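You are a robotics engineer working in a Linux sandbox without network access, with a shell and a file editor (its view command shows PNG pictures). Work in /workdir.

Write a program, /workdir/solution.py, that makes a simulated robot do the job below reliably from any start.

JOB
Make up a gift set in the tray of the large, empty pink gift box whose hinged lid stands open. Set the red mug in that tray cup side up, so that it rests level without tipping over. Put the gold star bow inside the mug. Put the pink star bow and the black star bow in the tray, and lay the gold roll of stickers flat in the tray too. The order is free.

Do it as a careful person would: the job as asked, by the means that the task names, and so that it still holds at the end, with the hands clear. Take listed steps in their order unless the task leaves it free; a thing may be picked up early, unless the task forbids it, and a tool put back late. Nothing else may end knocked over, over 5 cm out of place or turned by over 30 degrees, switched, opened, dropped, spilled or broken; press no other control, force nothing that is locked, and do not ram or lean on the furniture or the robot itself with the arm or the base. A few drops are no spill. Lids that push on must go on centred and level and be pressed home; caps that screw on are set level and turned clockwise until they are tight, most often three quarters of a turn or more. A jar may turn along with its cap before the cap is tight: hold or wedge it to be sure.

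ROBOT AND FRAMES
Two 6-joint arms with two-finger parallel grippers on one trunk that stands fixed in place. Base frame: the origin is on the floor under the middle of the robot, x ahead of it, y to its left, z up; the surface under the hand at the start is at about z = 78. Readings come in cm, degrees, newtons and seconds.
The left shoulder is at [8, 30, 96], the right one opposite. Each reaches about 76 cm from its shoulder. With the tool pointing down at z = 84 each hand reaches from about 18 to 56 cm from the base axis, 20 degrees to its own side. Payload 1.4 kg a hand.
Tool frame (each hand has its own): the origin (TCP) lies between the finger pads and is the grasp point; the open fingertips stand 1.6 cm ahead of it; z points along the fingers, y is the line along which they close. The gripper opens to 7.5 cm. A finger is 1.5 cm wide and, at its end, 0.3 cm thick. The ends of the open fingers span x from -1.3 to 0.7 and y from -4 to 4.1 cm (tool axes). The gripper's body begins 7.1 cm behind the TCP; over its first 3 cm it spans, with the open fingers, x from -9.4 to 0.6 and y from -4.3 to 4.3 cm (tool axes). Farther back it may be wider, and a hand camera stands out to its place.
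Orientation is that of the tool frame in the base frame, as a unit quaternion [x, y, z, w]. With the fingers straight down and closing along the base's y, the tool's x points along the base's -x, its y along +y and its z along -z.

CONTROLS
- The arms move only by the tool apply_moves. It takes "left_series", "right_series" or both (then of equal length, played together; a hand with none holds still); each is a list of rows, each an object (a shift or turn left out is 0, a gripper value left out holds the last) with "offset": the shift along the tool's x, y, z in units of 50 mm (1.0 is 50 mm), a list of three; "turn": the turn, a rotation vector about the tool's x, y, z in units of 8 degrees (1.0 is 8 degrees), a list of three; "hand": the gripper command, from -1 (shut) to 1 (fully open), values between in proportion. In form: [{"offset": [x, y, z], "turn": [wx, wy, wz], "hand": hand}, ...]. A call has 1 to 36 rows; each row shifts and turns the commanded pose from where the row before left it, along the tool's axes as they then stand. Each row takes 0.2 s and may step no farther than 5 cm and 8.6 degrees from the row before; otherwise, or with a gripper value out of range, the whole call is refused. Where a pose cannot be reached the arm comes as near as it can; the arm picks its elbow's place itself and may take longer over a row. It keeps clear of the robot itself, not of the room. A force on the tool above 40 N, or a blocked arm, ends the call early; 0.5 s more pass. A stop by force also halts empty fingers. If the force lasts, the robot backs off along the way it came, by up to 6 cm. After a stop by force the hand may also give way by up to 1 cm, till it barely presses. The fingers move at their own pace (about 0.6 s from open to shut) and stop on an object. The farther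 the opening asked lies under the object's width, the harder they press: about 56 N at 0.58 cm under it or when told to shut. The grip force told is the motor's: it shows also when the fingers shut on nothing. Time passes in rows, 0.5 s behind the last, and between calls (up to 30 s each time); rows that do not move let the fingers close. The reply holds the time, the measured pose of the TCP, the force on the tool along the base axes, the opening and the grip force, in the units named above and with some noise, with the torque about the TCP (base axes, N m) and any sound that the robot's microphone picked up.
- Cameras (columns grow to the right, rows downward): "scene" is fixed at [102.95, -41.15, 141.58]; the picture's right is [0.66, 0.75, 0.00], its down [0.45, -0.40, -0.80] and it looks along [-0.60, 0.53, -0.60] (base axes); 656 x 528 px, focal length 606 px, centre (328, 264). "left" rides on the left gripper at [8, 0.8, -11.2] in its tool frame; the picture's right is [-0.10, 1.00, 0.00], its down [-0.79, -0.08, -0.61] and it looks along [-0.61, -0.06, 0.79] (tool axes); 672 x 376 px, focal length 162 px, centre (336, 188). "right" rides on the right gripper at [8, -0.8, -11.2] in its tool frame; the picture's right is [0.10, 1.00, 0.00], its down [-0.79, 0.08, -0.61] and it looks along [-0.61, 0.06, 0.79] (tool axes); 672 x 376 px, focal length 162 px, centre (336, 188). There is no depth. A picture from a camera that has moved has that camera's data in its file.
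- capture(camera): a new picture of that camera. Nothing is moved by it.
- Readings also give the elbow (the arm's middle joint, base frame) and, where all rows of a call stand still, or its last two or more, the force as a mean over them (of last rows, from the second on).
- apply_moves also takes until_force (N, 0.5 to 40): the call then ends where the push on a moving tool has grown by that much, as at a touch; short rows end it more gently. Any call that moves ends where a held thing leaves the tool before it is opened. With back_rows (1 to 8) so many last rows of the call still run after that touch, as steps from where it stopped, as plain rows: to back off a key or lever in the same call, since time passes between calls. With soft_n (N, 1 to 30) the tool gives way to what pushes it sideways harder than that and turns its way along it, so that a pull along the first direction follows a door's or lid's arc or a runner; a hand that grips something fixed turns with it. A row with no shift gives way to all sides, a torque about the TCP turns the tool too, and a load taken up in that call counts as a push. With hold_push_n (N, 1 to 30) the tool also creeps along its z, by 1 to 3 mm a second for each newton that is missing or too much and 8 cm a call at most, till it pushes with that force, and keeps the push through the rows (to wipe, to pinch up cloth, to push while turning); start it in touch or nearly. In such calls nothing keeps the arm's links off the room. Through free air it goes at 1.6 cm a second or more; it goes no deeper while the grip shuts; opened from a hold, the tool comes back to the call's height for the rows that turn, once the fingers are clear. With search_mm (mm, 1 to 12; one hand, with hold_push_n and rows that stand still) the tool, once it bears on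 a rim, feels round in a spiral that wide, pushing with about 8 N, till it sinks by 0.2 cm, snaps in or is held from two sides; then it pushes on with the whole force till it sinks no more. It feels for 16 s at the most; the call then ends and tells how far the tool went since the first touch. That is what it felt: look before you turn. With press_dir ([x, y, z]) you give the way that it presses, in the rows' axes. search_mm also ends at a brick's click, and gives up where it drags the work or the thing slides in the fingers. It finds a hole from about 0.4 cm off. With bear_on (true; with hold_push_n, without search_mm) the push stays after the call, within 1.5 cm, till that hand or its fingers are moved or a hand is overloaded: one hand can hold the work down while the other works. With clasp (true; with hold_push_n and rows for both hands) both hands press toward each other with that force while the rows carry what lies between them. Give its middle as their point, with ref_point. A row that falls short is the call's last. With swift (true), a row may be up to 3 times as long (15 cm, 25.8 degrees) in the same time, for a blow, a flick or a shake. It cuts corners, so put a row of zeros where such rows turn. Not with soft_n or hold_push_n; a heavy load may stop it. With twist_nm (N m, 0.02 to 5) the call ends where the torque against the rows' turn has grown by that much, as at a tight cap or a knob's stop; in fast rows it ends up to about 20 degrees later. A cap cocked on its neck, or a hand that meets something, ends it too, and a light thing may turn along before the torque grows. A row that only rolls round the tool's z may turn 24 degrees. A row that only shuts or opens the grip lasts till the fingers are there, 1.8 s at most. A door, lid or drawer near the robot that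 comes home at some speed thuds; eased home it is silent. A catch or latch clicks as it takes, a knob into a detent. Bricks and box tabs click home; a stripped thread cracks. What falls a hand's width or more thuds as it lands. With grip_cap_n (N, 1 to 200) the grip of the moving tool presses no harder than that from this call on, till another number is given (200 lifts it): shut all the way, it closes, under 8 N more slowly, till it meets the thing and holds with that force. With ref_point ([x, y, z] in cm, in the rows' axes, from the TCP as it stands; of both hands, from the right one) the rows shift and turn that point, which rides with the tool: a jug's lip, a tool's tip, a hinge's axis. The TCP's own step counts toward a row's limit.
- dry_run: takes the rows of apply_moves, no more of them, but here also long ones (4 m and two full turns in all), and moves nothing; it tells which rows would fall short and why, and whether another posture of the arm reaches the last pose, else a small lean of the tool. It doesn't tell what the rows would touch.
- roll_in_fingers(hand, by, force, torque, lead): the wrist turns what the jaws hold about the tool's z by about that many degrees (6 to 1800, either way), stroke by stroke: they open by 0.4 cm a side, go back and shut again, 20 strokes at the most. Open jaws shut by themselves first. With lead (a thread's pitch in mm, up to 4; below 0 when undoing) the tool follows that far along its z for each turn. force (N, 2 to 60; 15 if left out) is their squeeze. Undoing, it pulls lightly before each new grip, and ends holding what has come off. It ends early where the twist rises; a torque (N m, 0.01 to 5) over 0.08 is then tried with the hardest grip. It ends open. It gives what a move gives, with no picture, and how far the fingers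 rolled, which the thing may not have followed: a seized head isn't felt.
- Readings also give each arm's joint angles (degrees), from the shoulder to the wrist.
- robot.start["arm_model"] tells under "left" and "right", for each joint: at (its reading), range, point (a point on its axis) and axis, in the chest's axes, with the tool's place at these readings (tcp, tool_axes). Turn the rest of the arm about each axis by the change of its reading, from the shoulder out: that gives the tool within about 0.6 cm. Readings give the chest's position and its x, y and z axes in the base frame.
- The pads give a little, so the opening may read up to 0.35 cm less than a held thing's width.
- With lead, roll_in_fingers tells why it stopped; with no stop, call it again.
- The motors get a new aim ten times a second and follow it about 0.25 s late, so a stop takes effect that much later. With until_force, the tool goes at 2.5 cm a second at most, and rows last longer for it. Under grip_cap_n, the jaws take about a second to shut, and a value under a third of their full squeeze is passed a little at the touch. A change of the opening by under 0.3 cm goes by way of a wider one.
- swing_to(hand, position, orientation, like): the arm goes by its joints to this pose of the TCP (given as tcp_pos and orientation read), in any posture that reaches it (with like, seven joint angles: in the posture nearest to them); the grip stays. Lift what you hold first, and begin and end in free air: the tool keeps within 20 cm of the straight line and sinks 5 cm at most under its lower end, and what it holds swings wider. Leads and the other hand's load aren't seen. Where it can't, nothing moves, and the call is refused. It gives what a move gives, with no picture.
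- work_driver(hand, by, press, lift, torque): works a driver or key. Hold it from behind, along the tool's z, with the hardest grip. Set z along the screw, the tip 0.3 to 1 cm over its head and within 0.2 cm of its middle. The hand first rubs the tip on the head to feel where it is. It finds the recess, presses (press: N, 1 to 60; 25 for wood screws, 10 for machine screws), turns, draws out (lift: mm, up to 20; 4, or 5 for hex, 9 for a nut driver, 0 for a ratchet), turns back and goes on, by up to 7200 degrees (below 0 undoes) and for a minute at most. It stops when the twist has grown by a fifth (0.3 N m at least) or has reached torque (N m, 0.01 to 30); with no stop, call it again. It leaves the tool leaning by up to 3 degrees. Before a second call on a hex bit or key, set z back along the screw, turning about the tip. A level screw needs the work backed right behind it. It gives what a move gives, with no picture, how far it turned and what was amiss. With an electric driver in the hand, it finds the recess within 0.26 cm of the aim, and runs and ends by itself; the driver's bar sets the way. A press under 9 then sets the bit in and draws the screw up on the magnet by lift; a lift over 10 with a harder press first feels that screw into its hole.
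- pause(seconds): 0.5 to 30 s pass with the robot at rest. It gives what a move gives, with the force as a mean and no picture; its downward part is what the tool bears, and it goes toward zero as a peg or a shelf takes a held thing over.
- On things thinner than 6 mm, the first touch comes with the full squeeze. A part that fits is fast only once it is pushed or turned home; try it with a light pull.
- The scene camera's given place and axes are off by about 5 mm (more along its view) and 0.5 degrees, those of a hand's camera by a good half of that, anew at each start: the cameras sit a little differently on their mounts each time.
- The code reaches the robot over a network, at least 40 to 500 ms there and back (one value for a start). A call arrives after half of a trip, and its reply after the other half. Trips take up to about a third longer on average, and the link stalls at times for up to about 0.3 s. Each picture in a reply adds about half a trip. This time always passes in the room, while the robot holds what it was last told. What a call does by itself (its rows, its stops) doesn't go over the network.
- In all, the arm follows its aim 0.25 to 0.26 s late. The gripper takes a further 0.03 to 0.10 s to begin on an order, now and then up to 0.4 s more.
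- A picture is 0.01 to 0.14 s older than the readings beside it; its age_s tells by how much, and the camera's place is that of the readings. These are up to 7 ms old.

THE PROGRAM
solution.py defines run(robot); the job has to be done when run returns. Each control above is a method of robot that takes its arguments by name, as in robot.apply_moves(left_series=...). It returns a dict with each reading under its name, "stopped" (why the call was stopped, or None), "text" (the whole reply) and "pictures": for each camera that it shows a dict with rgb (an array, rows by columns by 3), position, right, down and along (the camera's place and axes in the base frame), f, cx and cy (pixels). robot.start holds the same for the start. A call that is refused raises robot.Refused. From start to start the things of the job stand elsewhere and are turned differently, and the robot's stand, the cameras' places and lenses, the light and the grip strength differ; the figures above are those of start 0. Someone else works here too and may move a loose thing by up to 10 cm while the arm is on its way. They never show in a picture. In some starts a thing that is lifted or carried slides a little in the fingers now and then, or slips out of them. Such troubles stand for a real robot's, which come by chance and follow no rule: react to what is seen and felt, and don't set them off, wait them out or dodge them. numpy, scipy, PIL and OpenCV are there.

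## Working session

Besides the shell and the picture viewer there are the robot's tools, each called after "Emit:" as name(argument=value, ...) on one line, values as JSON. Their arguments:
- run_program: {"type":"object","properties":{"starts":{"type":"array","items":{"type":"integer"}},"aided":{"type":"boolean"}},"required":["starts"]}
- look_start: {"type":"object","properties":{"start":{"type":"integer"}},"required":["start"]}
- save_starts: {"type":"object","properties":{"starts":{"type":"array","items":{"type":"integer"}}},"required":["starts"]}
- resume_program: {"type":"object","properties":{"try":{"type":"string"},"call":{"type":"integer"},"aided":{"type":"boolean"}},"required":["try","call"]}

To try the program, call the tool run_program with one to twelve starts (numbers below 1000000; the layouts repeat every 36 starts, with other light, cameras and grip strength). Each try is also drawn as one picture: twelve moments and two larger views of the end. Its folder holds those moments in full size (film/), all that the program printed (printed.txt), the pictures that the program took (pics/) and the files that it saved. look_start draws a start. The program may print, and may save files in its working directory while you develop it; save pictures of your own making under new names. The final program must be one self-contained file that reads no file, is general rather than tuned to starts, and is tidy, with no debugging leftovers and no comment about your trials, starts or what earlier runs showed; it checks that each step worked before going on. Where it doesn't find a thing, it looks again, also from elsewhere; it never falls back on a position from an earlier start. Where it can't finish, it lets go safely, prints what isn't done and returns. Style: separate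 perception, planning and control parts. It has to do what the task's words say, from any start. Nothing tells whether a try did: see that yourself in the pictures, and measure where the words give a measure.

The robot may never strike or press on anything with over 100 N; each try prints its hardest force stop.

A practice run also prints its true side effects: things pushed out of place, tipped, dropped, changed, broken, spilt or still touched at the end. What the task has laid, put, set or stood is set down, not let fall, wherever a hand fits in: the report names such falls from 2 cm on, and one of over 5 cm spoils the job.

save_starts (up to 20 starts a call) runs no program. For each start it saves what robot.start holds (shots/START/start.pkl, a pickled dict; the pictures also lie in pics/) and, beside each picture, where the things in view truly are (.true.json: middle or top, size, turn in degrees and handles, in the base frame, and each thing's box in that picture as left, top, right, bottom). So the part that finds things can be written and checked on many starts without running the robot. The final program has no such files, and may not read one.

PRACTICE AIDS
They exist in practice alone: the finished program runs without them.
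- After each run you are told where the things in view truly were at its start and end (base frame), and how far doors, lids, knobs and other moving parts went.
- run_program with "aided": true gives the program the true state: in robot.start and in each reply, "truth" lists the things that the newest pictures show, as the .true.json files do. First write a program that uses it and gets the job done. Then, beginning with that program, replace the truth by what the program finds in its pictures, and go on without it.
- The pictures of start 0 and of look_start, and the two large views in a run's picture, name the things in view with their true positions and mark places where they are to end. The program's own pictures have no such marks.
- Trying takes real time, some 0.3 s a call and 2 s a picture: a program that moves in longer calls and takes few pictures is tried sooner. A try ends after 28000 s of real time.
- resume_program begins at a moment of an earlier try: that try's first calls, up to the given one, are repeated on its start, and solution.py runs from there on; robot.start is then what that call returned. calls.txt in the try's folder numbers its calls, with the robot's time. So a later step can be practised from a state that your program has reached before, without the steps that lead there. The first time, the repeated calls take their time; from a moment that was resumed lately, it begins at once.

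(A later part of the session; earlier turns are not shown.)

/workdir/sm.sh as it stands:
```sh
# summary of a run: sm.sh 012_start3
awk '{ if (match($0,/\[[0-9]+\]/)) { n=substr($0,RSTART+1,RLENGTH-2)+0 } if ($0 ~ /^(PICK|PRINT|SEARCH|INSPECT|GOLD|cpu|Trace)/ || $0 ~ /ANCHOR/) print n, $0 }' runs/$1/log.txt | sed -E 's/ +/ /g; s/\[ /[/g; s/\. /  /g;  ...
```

Emit:
run_program(starts=[260,262,267,303,291,297,305,309,318,292], aided=true)

```text
start 260: the program ran to its end; ended at 324 s after 218 calls; force stops 0; side effects: none; picture: runs/034_start260/film.png
truly, at the start (base frame, cm): mug middle [52.1, 15.5, 82.7], turned -65.0 degrees; pink large magnetic gift box tray top [62.0, -14.0, 78.2], turned -92.0 degrees; star bow middle [29.6, 29.4, 78.9], turned -9.0 degrees; star bow middle [30.2, 12.8, 78.9], turned -113.0 degrees; star bow middle [18.8, 14.3, 78.9], turned -105.0 degrees; seal sticker roll middle [29.9, -23.7, 79.5], turned -167.0 degrees; cord offcut middle [31.9, -32.0, 78.2]; black rag middle [32.4, -8.0, 78.2]; ribbon spool middle [53.0, 54.0, 79.4], turned -164.0 degrees; large magnetic gift box middle [62.0, -14.0, 81.5], turned -92.0 degrees; gold magnetic gift box ribbon tab middle [70.8, 20.0, 79.3], turned to 0.0 degrees (shut -150.0, open 150.0); pink sliding gift box ribbon tab middle [73.4, 44.0, 80.3], turned to -0.0 degrees (shut -150.0, open 150.0); gold magnetic gift box lid middle [75.8, 20.0, 82.9], turned to -0.0 degrees (shut 0.0, open 125.0); magnetic gift box middle [77.0, 20.0, 80.5], turned -90.0 degrees; sliding gift box middle [51.0, 70.0, 80.2], turned -180.0 degrees; pink sliding gift box drawer middle [80.8, 44.0, 79.8], slid to -0.0 (shut 0.0, open 10.0)
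truly, at the end (base frame, cm): mug middle [57.0, -4.6, 83.0], turned -58.0 degrees; pink large magnetic gift box tray top [62.0, -14.0, 78.2], turned -92.0 degrees; star bow middle [56.1, -3.0, 79.9], turned -25.0 degrees; star bow middle [67.2, -16.2, 79.2], turned -141.0 degrees; star bow middle [57.1, -23.1, 79.2], turned 168.0 degrees; seal sticker roll middle [55.2, -13.6, 79.8], turned 139.0 degrees; ribbon spool middle [53.0, 54.0, 79.4], turned -164.0 degrees; sliding gift box middle [51.0, 70.0, 80.2], turned -180.0 degrees; cord offcut middle [31.9, -32.0, 78.2]
truly, parts that move: gold magnetic gift box ribbon tab turns from -150 (shut) to 150 (open) degrees: 0 at the start, 0 to 0 on the way, 0 at the end; pink sliding gift box ribbon tab turns from -150 (shut) to 150 (open) degrees: -0 at the start, -0 to -0 on the way, -0 at the end; gold magnetic gift box lid turns from 0 (shut) to 125 (open) degrees: -0 at the start, -0 to -0 on the way, -0 at the end; pink sliding gift box drawer slides from 0 (shut) to 100 (open) mm: -0 at the start, -0 to -0 on the way, -0 at the end; pink magnetic gift box ribbon tab turns from -150 (shut) to 150 (open) degrees: 0 at the start, 0 to 0 on the way, 0 at the end; pink magnetic gift box lid turns from 0 (shut) to 125 (open) degrees: -0 at the start, -0 to -0 on the way, -0 at the end; pink large magnetic gift box lid turns from 0 (shut) to 125 (open) degrees: 125 at the start, 125 to 125 on the way, 125 at the end; pink large magnetic gift box ribbon tab turns from -150 (shut) to 150 (open) degrees: -124.6 at the start, -124.6 to -124.6 on the way, -124.6 at the end
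Setback: the gold star bow is not where it was
The gift set is made up.

start 262: the program ran to its end; ended at 256 s after 169 calls; force stops 0; side effects: none; picture: runs/034_start262/film.png
truly, at the start (base frame, cm): mug middle [50.5, 24.7, 82.7], turned 77.0 degrees; pink large magnetic gift box tray top [67.0, -4.0, 78.2], turned -92.0 degrees; star bow middle [38.1, 39.8, 78.9], turned -115.0 degrees; star bow middle [38.4, 18.8, 78.9], turned 27.0 degrees; star bow middle [27.9, 28.4, 78.9], turned -162.0 degrees; seal sticker roll middle [47.4, -26.4, 79.5], turned -105.0 degrees; cord offcut middle [36.9, -22.0, 78.2]; black rag middle [37.4, 2.0, 78.2]; gold magnetic gift box ribbon tab middle [75.8, 30.0, 79.3], turned to 0.0 degrees (shut -150.0, open 150.0); large magnetic gift box middle [67.0, -4.0, 81.5], turned -92.0 degrees; ribbon spool middle [58.0, 64.0, 79.4], turned -164.0 degrees; gold magnetic gift box lid middle [80.8, 30.0, 82.9], turned to -0.0 degrees (shut 0.0, open 125.0); magnetic gift box middle [82.0, 30.0, 80.5], turned -90.0 degrees
truly, at the end (base frame, cm): mug middle [62.5, 7.8, 83.0], turned 20.0 degrees; pink large magnetic gift box tray top [67.0, -4.0, 78.2], turned -92.0 degrees; star bow middle [60.9, 6.8, 79.9], turned 144.0 degrees; star bow middle [73.2, -11.9, 79.2], turned -15.0 degrees; star bow middle [60.9, -13.0, 79.2], turned 107.0 degrees; seal sticker roll middle [63.0, -4.1, 79.8], turned -85.0 degrees; cord offcut middle [36.9, -22.0, 78.2]
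truly, parts that move: gold magnetic gift box ribbon tab turns from -150 (shut) to 150 (open) degrees: 0 at the start, 0 to 0 on the way, 0 at the end; gold magnetic gift box lid turns from 0 (shut) to 125 (open) degrees: -0 at the start, -0 to -0 on the way, -0 at the end; pink large magnetic gift box lid turns from 0 (shut) to 125 (open) degrees: 125 at the start, 125 to 125 on the way, 125 at the end; pink sliding gift box ribbon tab turns from -150 (shut) to 150 (open) degrees: -0 at the start, -0 to -0 on the way, -0 at the end; pink large magnetic gift box ribbon tab turns from -150 (shut) to 150 (open) degrees: -124.6 at the start, -124.6 to -124.6 on the way, -124.6 at the end
The gift set is made up.

start 267: the program ran to its end; ended at 244 s after 170 calls; force stops 0; side effects: none; picture: runs/034_start267/film.png
truly, at the start (base frame, cm): mug middle [73.2, -15.2, 82.7], turned 154.0 degrees; pink large magnetic gift box tray top [77.0, -44.0, 78.2], turned -92.0 degrees; star bow middle [51.9, 4.3, 78.9], turned -41.0 degrees; star bow middle [55.9, -16.9, 78.9], turned 94.0 degrees; star bow middle [36.9, -23.7, 78.9], turned 21.0 degrees; seal sticker roll middle [47.6, -52.0, 79.5], turned -65.0 degrees; black rag middle [47.4, -38.0, 78.2]; sliding gift box middle [66.0, 40.0, 80.2], turned -180.0 degrees; ribbon spool middle [68.0, 24.0, 79.4], turned -164.0 degrees; cord offcut middle [46.9, -62.0, 78.2]; smoothing block middle [66.0, 57.0, 79.1], turned -100.0 degrees; pink magnetic gift box ribbon tab middle [78.3, 38.0, 79.6], turned to 0.0 degrees (shut -150.0, open 150.0); large magnetic gift box middle [77.0, -44.0, 81.5], turned -92.0 degrees
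truly, at the end (base frame, cm): mug middle [69.4, -52.9, 83.0], turned 119.0 degrees; pink large magnetic gift box tray top [77.0, -44.0, 78.2], turned -92.0 degrees; star bow middle [70.4, -54.6, 79.9], turned -85.0 degrees; star bow middle [71.7, -37.4, 79.2], turned 73.0 degrees; star bow middle [74.4, -31.9, 79.2], turned 28.0 degrees; seal sticker roll middle [72.9, -45.0, 79.8], turned -10.0 degrees; cord offcut middle [46.9, -62.0, 78.2]; black rag middle [47.4, -38.0, 78.2]; smoothing block middle [66.0, 57.0, 79.1], turned -100.0 degrees; sliding gift box middle [66.0, 40.0, 80.2], turned -180.0 degrees
truly, parts that move: pink magnetic gift box ribbon tab turns from -150 (shut) to 150 (open) degrees: 0 at the start, 0 to 0 on the way, 0 at the end; gold magnetic gift box ribbon tab turns from -150 (shut) to 150 (open) degrees: 0 at the start, 0 to 0 on the way, 0 at the end; pink sliding gift box ribbon tab turns from -150 (shut) to 150 (open) degrees: -0 at the start, -0 to -0 on the way, -0 at the end; gold magnetic gift box lid turns from 0 (shut) to 125 (open) degrees: -0 at the start, -0 to -0 on the way, -0 at the end; pink large magnetic gift box lid turns from 0 (shut) to 125 (open) degrees: 125 at the start, 125 to 125 on the way, 125 at the end; pink sliding gift box drawer slides from 0 (shut) to 100 (open) mm: -0 at the start, -0 to -0 on the way, -0 at the end; pink large magnetic gift box ribbon tab turns from -150 (shut) to 150 (open) degrees: -124.6 at the start, -124.6 to -124.6 on the way, -124.6 at the end
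The gift set is made up.

start 303: the program ran to its end; ended at 690 s after 413 calls; force stops 0; side effects: mug tipped; bow on the floor; mug was dropped, not set down; picture: runs/034_start303/film.png
truly, at the start (base frame, cm): mug middle [73.2, -15.2, 82.7], turned 154.0 degrees; pink large magnetic gift box tray top [77.0, -44.0, 78.2], turned -92.0 degrees; star bow middle [51.9, 4.3, 78.9], turned -41.0 degrees; star bow middle [55.9, -16.9, 78.9], turned 94.0 degrees; star bow middle [36.9, -23.7, 78.9], turned 21.0 degrees; seal sticker roll middle [47.6, -52.0, 79.5], turned -65.0 degrees; black rag middle [47.4, -38.0, 78.2]; sliding gift box middle [66.0, 40.0, 80.2], turned -180.0 degrees; ribbon spool middle [68.0, 24.0, 79.4], turned -164.0 degrees; cord offcut middle [46.9, -62.0, 78.2]; smoothing block middle [66.0, 57.0, 79.1], turned -100.0 degrees; pink magnetic gift box ribbon tab middle [78.3, 38.0, 79.6], turned to 0.0 degrees (shut -150.0, open 150.0); large magnetic gift box middle [77.0, -44.0, 81.5], turned -92.0 degrees
truly, at the end (base frame, cm): mug middle [-28.7, -79.5, 3.1], turned -50.0 degrees; pink large magnetic gift box tray top [76.7, -45.6, 78.2], turned -89.0 degrees; star bow middle [72.3, -36.4, 79.2], turned 93.0 degrees; star bow middle [73.2, -43.5, 79.2], turned 2.0 degrees; seal sticker roll middle [73.1, -51.2, 79.8], turned -97.0 degrees; cord offcut middle [46.9, -62.0, 78.2]; black rag middle [47.4, -38.0, 78.2]; smoothing block middle [66.0, 57.0, 79.1], turned -100.0 degrees; sliding gift box middle [66.0, 40.0, 80.2], turned -180.0 degrees
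truly, parts that move: pink magnetic gift box ribbon tab turns from -150 (shut) to 150 (open) degrees: 0 at the start, 0 to 0 on the way, 0 at the end; gold magnetic gift box ribbon tab turns from -150 (shut) to 150 (open) degrees: 0 at the start, 0 to 0 on the way, 0 at the end; pink sliding gift box ribbon tab turns from -150 (shut) to 150 (open) degrees: -0 at the start, -0 to -0 on the way, -0 at the end; gold magnetic gift box lid turns from 0 (shut) to 125 (open) degrees: -0 at the start, -0 to -0 on the way, -0 at the end; pink large magnetic gift box lid turns from 0 (shut) to 125 (open) degrees: 125 at the start, 125 to 125 on the way, 125 at the end; pink sliding gift box drawer slides from 0 (shut) to 100 (open) mm: -0 at the start, -0 to -0 on the way, -0 at the end; pink magnetic gift box lid turns from 0 (shut) to 125 (open) degrees: -0 at the start, -0 to -0 on the way, -0 at the end; pink large magnetic gift box ribbon tab turns from -150 (shut) to 150 (open) degrees: -125.6 at the start, -125.6 to -125.6 on the way, -125.6 at the end
Setback: the gold roll of stickers is not where it was
Setback: the black star bow is not where it was
Setback: the fingers did not get the red mug
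Not done: red mug

start 291: the program ran to its end; ended at 298 s after 223 calls; force stops 0; side effects: none; picture: runs/034_start291/film.png
truly, at the start (base frame, cm): mug middle [74.0, 13.6, 82.7], turned -168.0 degrees; pink large magnetic gift box tray top [77.0, -14.0, 78.2], turned -92.0 degrees; star bow middle [48.6, 20.0, 78.9], turned 79.0 degrees; star bow middle [49.0, 7.2, 78.9], turned -103.0 degrees; star bow middle [36.9, 20.1, 78.9], turned 146.0 degrees; seal sticker roll middle [43.4, -21.8, 79.5], turned 170.0 degrees; cord offcut middle [46.9, -32.0, 78.2]; black rag middle [47.4, -8.0, 78.2]; ribbon spool middle [68.0, 54.0, 79.4], turned -164.0 degrees; large magnetic gift box middle [77.0, -14.0, 81.5], turned -92.0 degrees
truly, at the end (base frame, cm): mug middle [70.3, -6.0, 83.0], turned -113.0 degrees; pink large magnetic gift box tray top [77.0, -14.0, 78.2], turned -92.0 degrees; star bow middle [71.0, -20.2, 79.2], turned -136.0 degrees; star bow middle [73.1, -25.8, 79.2], turned 71.0 degrees; seal sticker roll middle [74.4, -14.0, 79.8], turned -170.0 degrees; cord offcut middle [46.9, -32.0, 78.2]; ribbon spool middle [68.0, 54.0, 79.4], turned -164.0 degrees; sliding gift box middle [66.0, 70.0, 80.2], turned -180.0 degrees
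truly, parts that move: gold magnetic gift box lid turns from 0 (shut) to 125 (open) degrees: -0 at the start, -0 to -0 on the way, -0 at the end; gold magnetic gift box ribbon tab turns from -150 (shut) to 150 (open) degrees: 0 at the start, 0 to 0 on the way, 0 at the end; pink sliding gift box ribbon tab turns from -150 (shut) to 150 (open) degrees: -0 at the start, -0 to -0 on the way, -0 at the end; pink large magnetic gift box lid turns from 0 (shut) to 125 (open) degrees: 125 at the start, 125 to 125 on the way, 125 at the end; pink sliding gift box drawer slides from 0 (shut) to 100 (open) mm: -0 at the start, -0 to -0 on the way, -0 at the end; pink large magnetic gift box ribbon tab turns from -150 (shut) to 150 (open) degrees: -124.6 at the start, -125.2 to -124.6 on the way, -125.2 at the end
Setback: the fingers met something over the red mug
The gift set is made up.

start 297: the program ran to its end; ended at 365 s after 255 calls; force stops 0; side effects: none; picture: runs/034_start297/film.png
truly, at the start (base frame, cm): mug middle [68.2, 11.4, 82.7], turned -12.0 degrees; pink large magnetic gift box tray top [77.0, -24.0, 78.2], turned -92.0 degrees; star bow middle [48.2, 26.7, 78.9], turned -3.0 degrees; star bow middle [47.2, 1.4, 78.9], turned 101.0 degrees; star bow middle [35.8, 20.6, 78.9], turned 178.0 degrees; seal sticker roll middle [49.4, -32.3, 79.5], turned -128.0 degrees; cord offcut middle [46.9, -42.0, 78.2]; black rag middle [47.4, -18.0, 78.2]; ribbon spool middle [68.0, 44.0, 79.4], turned -164.0 degrees; large magnetic gift box middle [77.0, -24.0, 81.5], turned -92.0 degrees; sliding gift box middle [66.0, 60.0, 80.2], turned -180.0 degrees
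truly, at the end (base frame, cm): mug middle [73.9, -13.1, 83.0], turned 4.0 degrees; pink large magnetic gift box tray top [77.0, -24.0, 78.2], turned -92.0 degrees; star bow middle [74.8, -20.3, 79.2], turned 71.0 degrees; star bow middle [72.2, -27.5, 79.2], turned 108.0 degrees; seal sticker roll middle [72.7, -35.1, 79.8], turned -150.0 degrees; cord offcut middle [46.9, -42.0, 78.2]; sliding gift box middle [66.0, 60.0, 80.2], turned -180.0 degrees; ribbon spool middle [68.0, 44.0, 79.4], turned -164.0 degrees; black rag middle [47.4, -18.0, 78.2]
truly, parts that move: gold magnetic gift box ribbon tab turns from -150 (shut) to 150 (open) degrees: 0 at the start, 0 to 0 on the way, 0 at the end; pink magnetic gift box ribbon tab turns from -150 (shut) to 150 (open) degrees: 0 at the start, 0 to 0 on the way, 0 at the end; pink sliding gift box ribbon tab turns from -150 (shut) to 150 (open) degrees: -0 at the start, -0 to -0 on the way, -0 at the end; gold magnetic gift box lid turns from 0 (shut) to 125 (open) degrees: -0 at the start, -0 to -0 on the way, -0 at the end; pink sliding gift box drawer slides from 0 (shut) to 100 (open) mm: -0 at the start, -0 to -0 on the way, -0 at the end; pink large magnetic gift box lid turns from 0 (shut) to 125 (open) degrees: 125 at the start, 125 to 125 on the way, 125 at the end; pink large magnetic gift box ribbon tab turns from -150 (shut) to 150 (open) degrees: -124.6 at the start, -124.6 to -124.6 on the way, -124.6 at the end
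Setback: the black star bow is not where it was
Setback: the black star bow needs another grasp
The gift set is made up.

start 305: the program ran to its end; ended at 308 s after 204 calls; force stops 0; side effects: none; picture: runs/034_start305/film.png
truly, at the start (base frame, cm): mug middle [70.3, 26.0, 82.7], turned 47.0 degrees; pink large magnetic gift box tray top [77.0, -14.0, 78.2], turned -92.0 degrees; star bow middle [54.6, 25.4, 78.9], turned 136.0 degrees; star bow middle [51.1, 5.6, 78.9], turned 65.0 degrees; star bow middle [43.6, 16.7, 78.9], turned -7.0 degrees; seal sticker roll middle [47.8, -24.5, 79.5], turned 38.0 degrees; cord offcut middle [46.9, -32.0, 78.2]; black rag middle [47.4, -8.0, 78.2]; ribbon spool middle [68.0, 54.0, 79.4], turned -164.0 degrees; large magnetic gift box middle [77.0, -14.0, 81.5], turned -92.0 degrees
truly, at the end (base frame, cm): mug middle [71.2, -3.7, 83.0], turned -8.0 degrees; pink large magnetic gift box tray top [77.0, -14.0, 78.2], turned -92.0 degrees; star bow middle [74.3, -26.0, 79.2], turned 6.0 degrees; star bow middle [71.7, -18.9, 79.2], turned -50.0 degrees; seal sticker roll middle [73.1, -10.8, 79.8], turned 27.0 degrees; cord offcut middle [46.9, -32.0, 78.2]; ribbon spool middle [68.0, 54.0, 79.4], turned -164.0 degrees; sliding gift box middle [66.0, 70.0, 80.2], turned -180.0 degrees
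truly, parts that move: gold magnetic gift box ribbon tab turns from -150 (shut) to 150 (open) degrees: 0 at the start, 0 to 0 on the way, 0 at the end; gold magnetic gift box lid turns from 0 (shut) to 125 (open) degrees: -0 at the start, -0 to -0 on the way, -0 at the end; pink sliding gift box ribbon tab turns from -150 (shut) to 150 (open) degrees: -0 at the start, -0 to -0 on the way, -0 at the end; pink sliding gift box drawer slides from 0 (shut) to 100 (open) mm: -0 at the start, -0 to -0 on the way, -0 at the end; pink large magnetic gift box lid turns from 0 (shut) to 125 (open) degrees: 125 at the start, 125 to 125 on the way, 125 at the end; pink large magnetic gift box ribbon tab turns from -150 (shut) to 150 (open) degrees: -124.6 at the start, -124.9 to -124.6 on the way, -124.9 at the end
The gift set is made up.

start 309: the program ran to its end; ended at 307 s after 238 calls; force stops 0; side effects: star bow was let fall 3 cm into its place; picture: runs/034_start309/film.png
truly, at the start (base frame, cm): mug middle [65.6, 19.9, 82.7], turned -158.0 degrees; pink large magnetic gift box tray top [77.0, -14.0, 78.2], turned -92.0 degrees; star bow middle [49.4, 38.6, 78.9], turned 42.0 degrees; star bow middle [54.1, 10.6, 78.9], turned -24.0 degrees; star bow middle [34.8, 11.6, 78.9], turned -61.0 degrees; seal sticker roll middle [45.1, -23.3, 79.5], turned -67.0 degrees; cord offcut middle [46.9, -32.0, 78.2]; black rag middle [47.4, -8.0, 78.2]; ribbon spool middle [68.0, 54.0, 79.4], turned -164.0 degrees; large magnetic gift box middle [77.0, -14.0, 81.5], turned -92.0 degrees
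truly, at the end (base frame, cm): mug middle [69.3, -6.2, 83.0], turned 84.0 degrees; pink large magnetic gift box tray top [77.0, -14.0, 78.2], turned -92.0 degrees; star bow middle [73.5, -26.4, 79.2], turned -81.0 degrees; star bow middle [69.1, -21.7, 79.2], turned -106.0 degrees; seal sticker roll middle [72.8, -15.1, 79.8], turned -85.0 degrees; cord offcut middle [46.9, -32.0, 78.2]; ribbon spool middle [68.0, 54.0, 79.4], turned -164.0 degrees
truly, parts that move: pink magnetic gift box ribbon tab turns from -150 (shut) to 150 (open) degrees: 0 at the start, 0 to 0 on the way, 0 at the end; pink sliding gift box ribbon tab turns from -150 (shut) to 150 (open) degrees: -0 at the start, -0 to -0 on the way, -0 at the end; gold magnetic gift box ribbon tab turns from -150 (shut) to 150 (open) degrees: 0 at the start, 0 to 0 on the way, 0 at the end; gold magnetic gift box lid turns from 0 (shut) to 125 (open) degrees: -0 at the start, -0 to -0 on the way, -0 at the end; pink sliding gift box drawer slides from 0 (shut) to 100 (open) mm: -0 at the start, -0 to -0 on the way, -0 at the end; pink large magnetic gift box lid turns from 0 (shut) to 125 (open) degrees: 125 at the start, 125 to 125 on the way, 125 at the end; pink large magnetic gift box ribbon tab turns from -150 (shut) to 150 (open) degrees: -124.6 at the start, -124.6 to -124.6 on the way, -124.6 at the end
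Setback: the red mug met something on its way down
Setback: the right arm was stopped: stopped in row 7 (right hand): the held thing left the tool; the commanded pose is now the measured one
The gift set is made up.

start 318: the program ran to its end; ended at 322 s after 216 calls; force stops 0; side effects: none; picture: runs/034_start318/film.png
truly, at the start (base frame, cm): mug middle [71.1, 20.7, 82.7], turned -151.0 degrees; pink large magnetic gift box tray top [77.0, -14.0, 78.2], turned -92.0 degrees; star bow middle [42.6, 27.2, 78.9], turned 63.0 degrees; star bow middle [47.5, 6.8, 78.9], turned 105.0 degrees; star bow middle [35.2, 13.1, 78.9], turned 102.0 degrees; seal sticker roll middle [53.3, -21.8, 79.5], turned 87.0 degrees; cord offcut middle [46.9, -32.0, 78.2]; black rag middle [47.4, -8.0, 78.2]; ribbon spool middle [68.0, 54.0, 79.4], turned -164.0 degrees; large magnetic gift box middle [77.0, -14.0, 81.5], turned -92.0 degrees
truly, at the end (base frame, cm): mug middle [70.3, -4.0, 83.0], turned -132.0 degrees; pink large magnetic gift box tray top [77.0, -14.0, 78.2], turned -92.0 degrees; star bow middle [71.3, -3.0, 79.9], turned 104.0 degrees; star bow middle [74.0, -26.1, 79.2], turned 46.0 degrees; star bow middle [71.2, -20.2, 79.2], turned 35.0 degrees; seal sticker roll middle [72.6, -12.8, 79.8], turned 92.0 degrees; cord offcut middle [46.9, -32.0, 78.2]; ribbon spool middle [68.0, 54.0, 79.4], turned -164.0 degrees
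truly, parts that move: gold magnetic gift box lid turns from 0 (shut) to 125 (open) degrees: -0 at the start, -0 to -0 on the way, -0 at the end; pink sliding gift box ribbon tab turns from -150 (shut) to 150 (open) degrees: -0 at the start, -0 to -0 on the way, -0 at the end; pink sliding gift box drawer slides from 0 (shut) to 100 (open) mm: -0 at the start, -0 to -0 on the way, -0 at the end; pink large magnetic gift box lid turns from 0 (shut) to 125 (open) degrees: 125 at the start, 125 to 125 on the way, 125 at the end; pink large magnetic gift box ribbon tab turns from -150 (shut) to 150 (open) degrees: -124.6 at the start, -124.6 to -124.6 on the way, -124.6 at the end; gold magnetic gift box ribbon tab turns from -150 (shut) to 150 (open) degrees: 0 at the start, 0 to 0 on the way, 0 at the end; pink magnetic gift box lid turns from 0 (shut) to 125 (open) degrees: -0 at the start, -0 to -0 on the way, -0 at the end
Setback: the gold star bow is not where it was
The gift set is made up.

start 292: the program ran to its end; ended at 307 s after 205 calls; force stops 0; side effects: none; picture: runs/034_start292/film.png
truly, at the start (base frame, cm): mug middle [67.0, -20.1, 82.7], turned 64.0 degrees; pink large magnetic gift box tray top [51.6, -57.3, 78.2], turned -137.0 degrees; star bow middle [64.1, 3.0, 78.9], turned -150.0 degrees; star bow middle [58.0, -26.6, 78.9], turned -50.0 degrees; star bow middle [37.7, -14.2, 78.9], turned -1.0 degrees; seal sticker roll middle [26.7, -44.5, 79.5], turned 52.0 degrees; black rag middle [34.9, -32.1, 78.2]; cord offcut middle [17.6, -48.7, 78.2]; large magnetic gift box middle [51.6, -57.3, 81.5], turned -137.0 degrees
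truly, at the end (base frame, cm): mug middle [49.6, -64.3, 83.0], turned 39.0 degrees; pink large magnetic gift box tray top [51.6, -57.3, 78.2], turned -137.0 degrees; star bow middle [48.8, -65.4, 79.9], turned 165.0 degrees; star bow middle [56.3, -48.1, 79.2], turned -94.0 degrees; star bow middle [49.0, -53.3, 79.2], turned -57.0 degrees; seal sticker roll middle [40.6, -57.9, 79.8], turned 30.0 degrees; cord offcut middle [17.6, -48.7, 78.2]; large magnetic gift box middle [51.6, -57.3, 81.5], turned -137.0 degrees; black rag middle [34.9, -32.1, 78.2]; pink large magnetic gift box lid middle [65.8, -72.5, 96.8], turned to 125.0 degrees (shut 0.0, open 125.0); pink large magnetic gift box ribbon tab middle [68.2, -75.0, 106.4], turned to -124.6 degrees (shut -150.0, open 150.0)
truly, parts that move: pink large magnetic gift box lid turns from 0 (shut) to 125 (open) degrees: 125 at the start, 125 to 125 on the way, 125 at the end; pink large magnetic gift box ribbon tab turns from -150 (shut) to 150 (open) degrees: -124.6 at the start, -124.6 to -124.6 on the way, -124.6 at the end; gold magnetic gift box lid turns from 0 (shut) to 125 (open) degrees: -0 at the start, -0 to -0 on the way, -0 at the end; pink sliding gift box drawer slides from 0 (shut) to 100 (open) mm: -0 at the start, -0 to -0 on the way, -0 at the end; gold magnetic gift box ribbon tab turns from -150 (shut) to 150 (open) degrees: 0 at the start, 0 to 0 on the way, 0 at the end; pink sliding gift box ribbon tab turns from -150 (shut) to 150 (open) degrees: -0 at the start, -0 to -0 on the way, -0 at the end
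Setback: the fingers did not get the gold star bow
The gift set is made up.
```

```bash
cd /workdir && ls && wc -l src/*.py && ./sm.sh 034_start303 | uniq -f1 | cut -c1-220 | head -120
```

```text
a_mug.py
allplan.sh
bowset.py
build.sh
cal0.pkl
cal1.pkl
calset.pkl
calset.py
crop.py
ctl.py
data.py
devlib.py
e1.py
e2.py
e3.py
e4.py
e5.py
e6.py
e7.py
ed.py
flip.pkl
jumps.py
layouts.txt
lg.sh
load.py
mont.py
mugs.py
named.pkl
ov.py
pics
pnp0.py
replay.py
runs
shots
slides.py
slides2.py
sm.sh
solution.py
src
src_bak3
src_bak4
src_bak5
src_bak6
src_bak7
st0.pkl
start0
t_a.py
t_beam.py
t_bows.py
t_box.py
t_cal.py
t_cal2.py
t_cal3.py
t_crop.py
t_d.py
t_dims.py
t_err.py
t_false.py
t_fb.py
t_feat.py
t_flip.py
t_geo.py
t_held.py
t_l.py
t_lag.py
t_learn.py
t_like.py
t_map.py
t_maps.py
t_model.py
t_mount.py
t_mug.py
t_mug2.py
t_named.py
t_plan.py
t_reach.py
t_size.py
t_size2.py
t_size3.py
t_size4.py
t_size5.py
t_slide.py
t_start.py
t_start2.py
t_trav.py
t_trav2.py
t_wb.py
t_x.py
v
x1.py
x_nocal.py
x_slip.py
x_trav.py
    88 src/dev.py
    47 src/p0_head.py
   235 src/p1_geom.py
   326 src/p2a_perception.py
   240 src/p2b_things.py
   274 src/p2c_world.py
   514 src/p3_planning.py
   170 src/p4_control.py
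   319 src/p5_job.py
  2213 total
5 PICK gold star bow right [37 45 0] rim 0 -> red mug [74.93 -16.17 87.5 ] cost 1.8
46 PICK gold roll of stickers right [-48 45 0] rim 0 -> tray [73.58 -45.16 79.3 ] cost 2.9
50 PRINT Setback: the gold roll of stickers is not where it was
51 SEARCH ['gold roll of stickers'] set()
99 PICK black star bow right [51 35 0] rim 0 -> tray [72.47 -36.2 79.3 ] cost 2.9
103 PRINT Setback: the black star bow is not where it was
105 PICK red mug right [56 60 -0] rim -1 -> tray [75.45 -38.96 78.3 ] cost 4.9
125 PRINT Setback: the fingers did not get the red mug
128 SEARCH ['gold roll of stickers', 'pink star bow', 'black star bow', 'red mug'] set()
176 PICK gold roll of stickers right [12 45 -0] rim 0 -> tray [73.43 -51.19 79.3 ] cost 6.6
208 PICK pink star bow right [-5 35 -0] rim 0 -> tray [72.47 -36.2 79.3 ] cost 2.6
235 SEARCH ['black star bow', 'red mug'] set()
283 PICK black star bow right [9 40 0] rim 0 -> tray [74.07 -43.31 79.3 ] cost 4.2
315 SEARCH ['red mug'] set()
412 PRINT Not done: red mug
412 cpu 86.176260474
```

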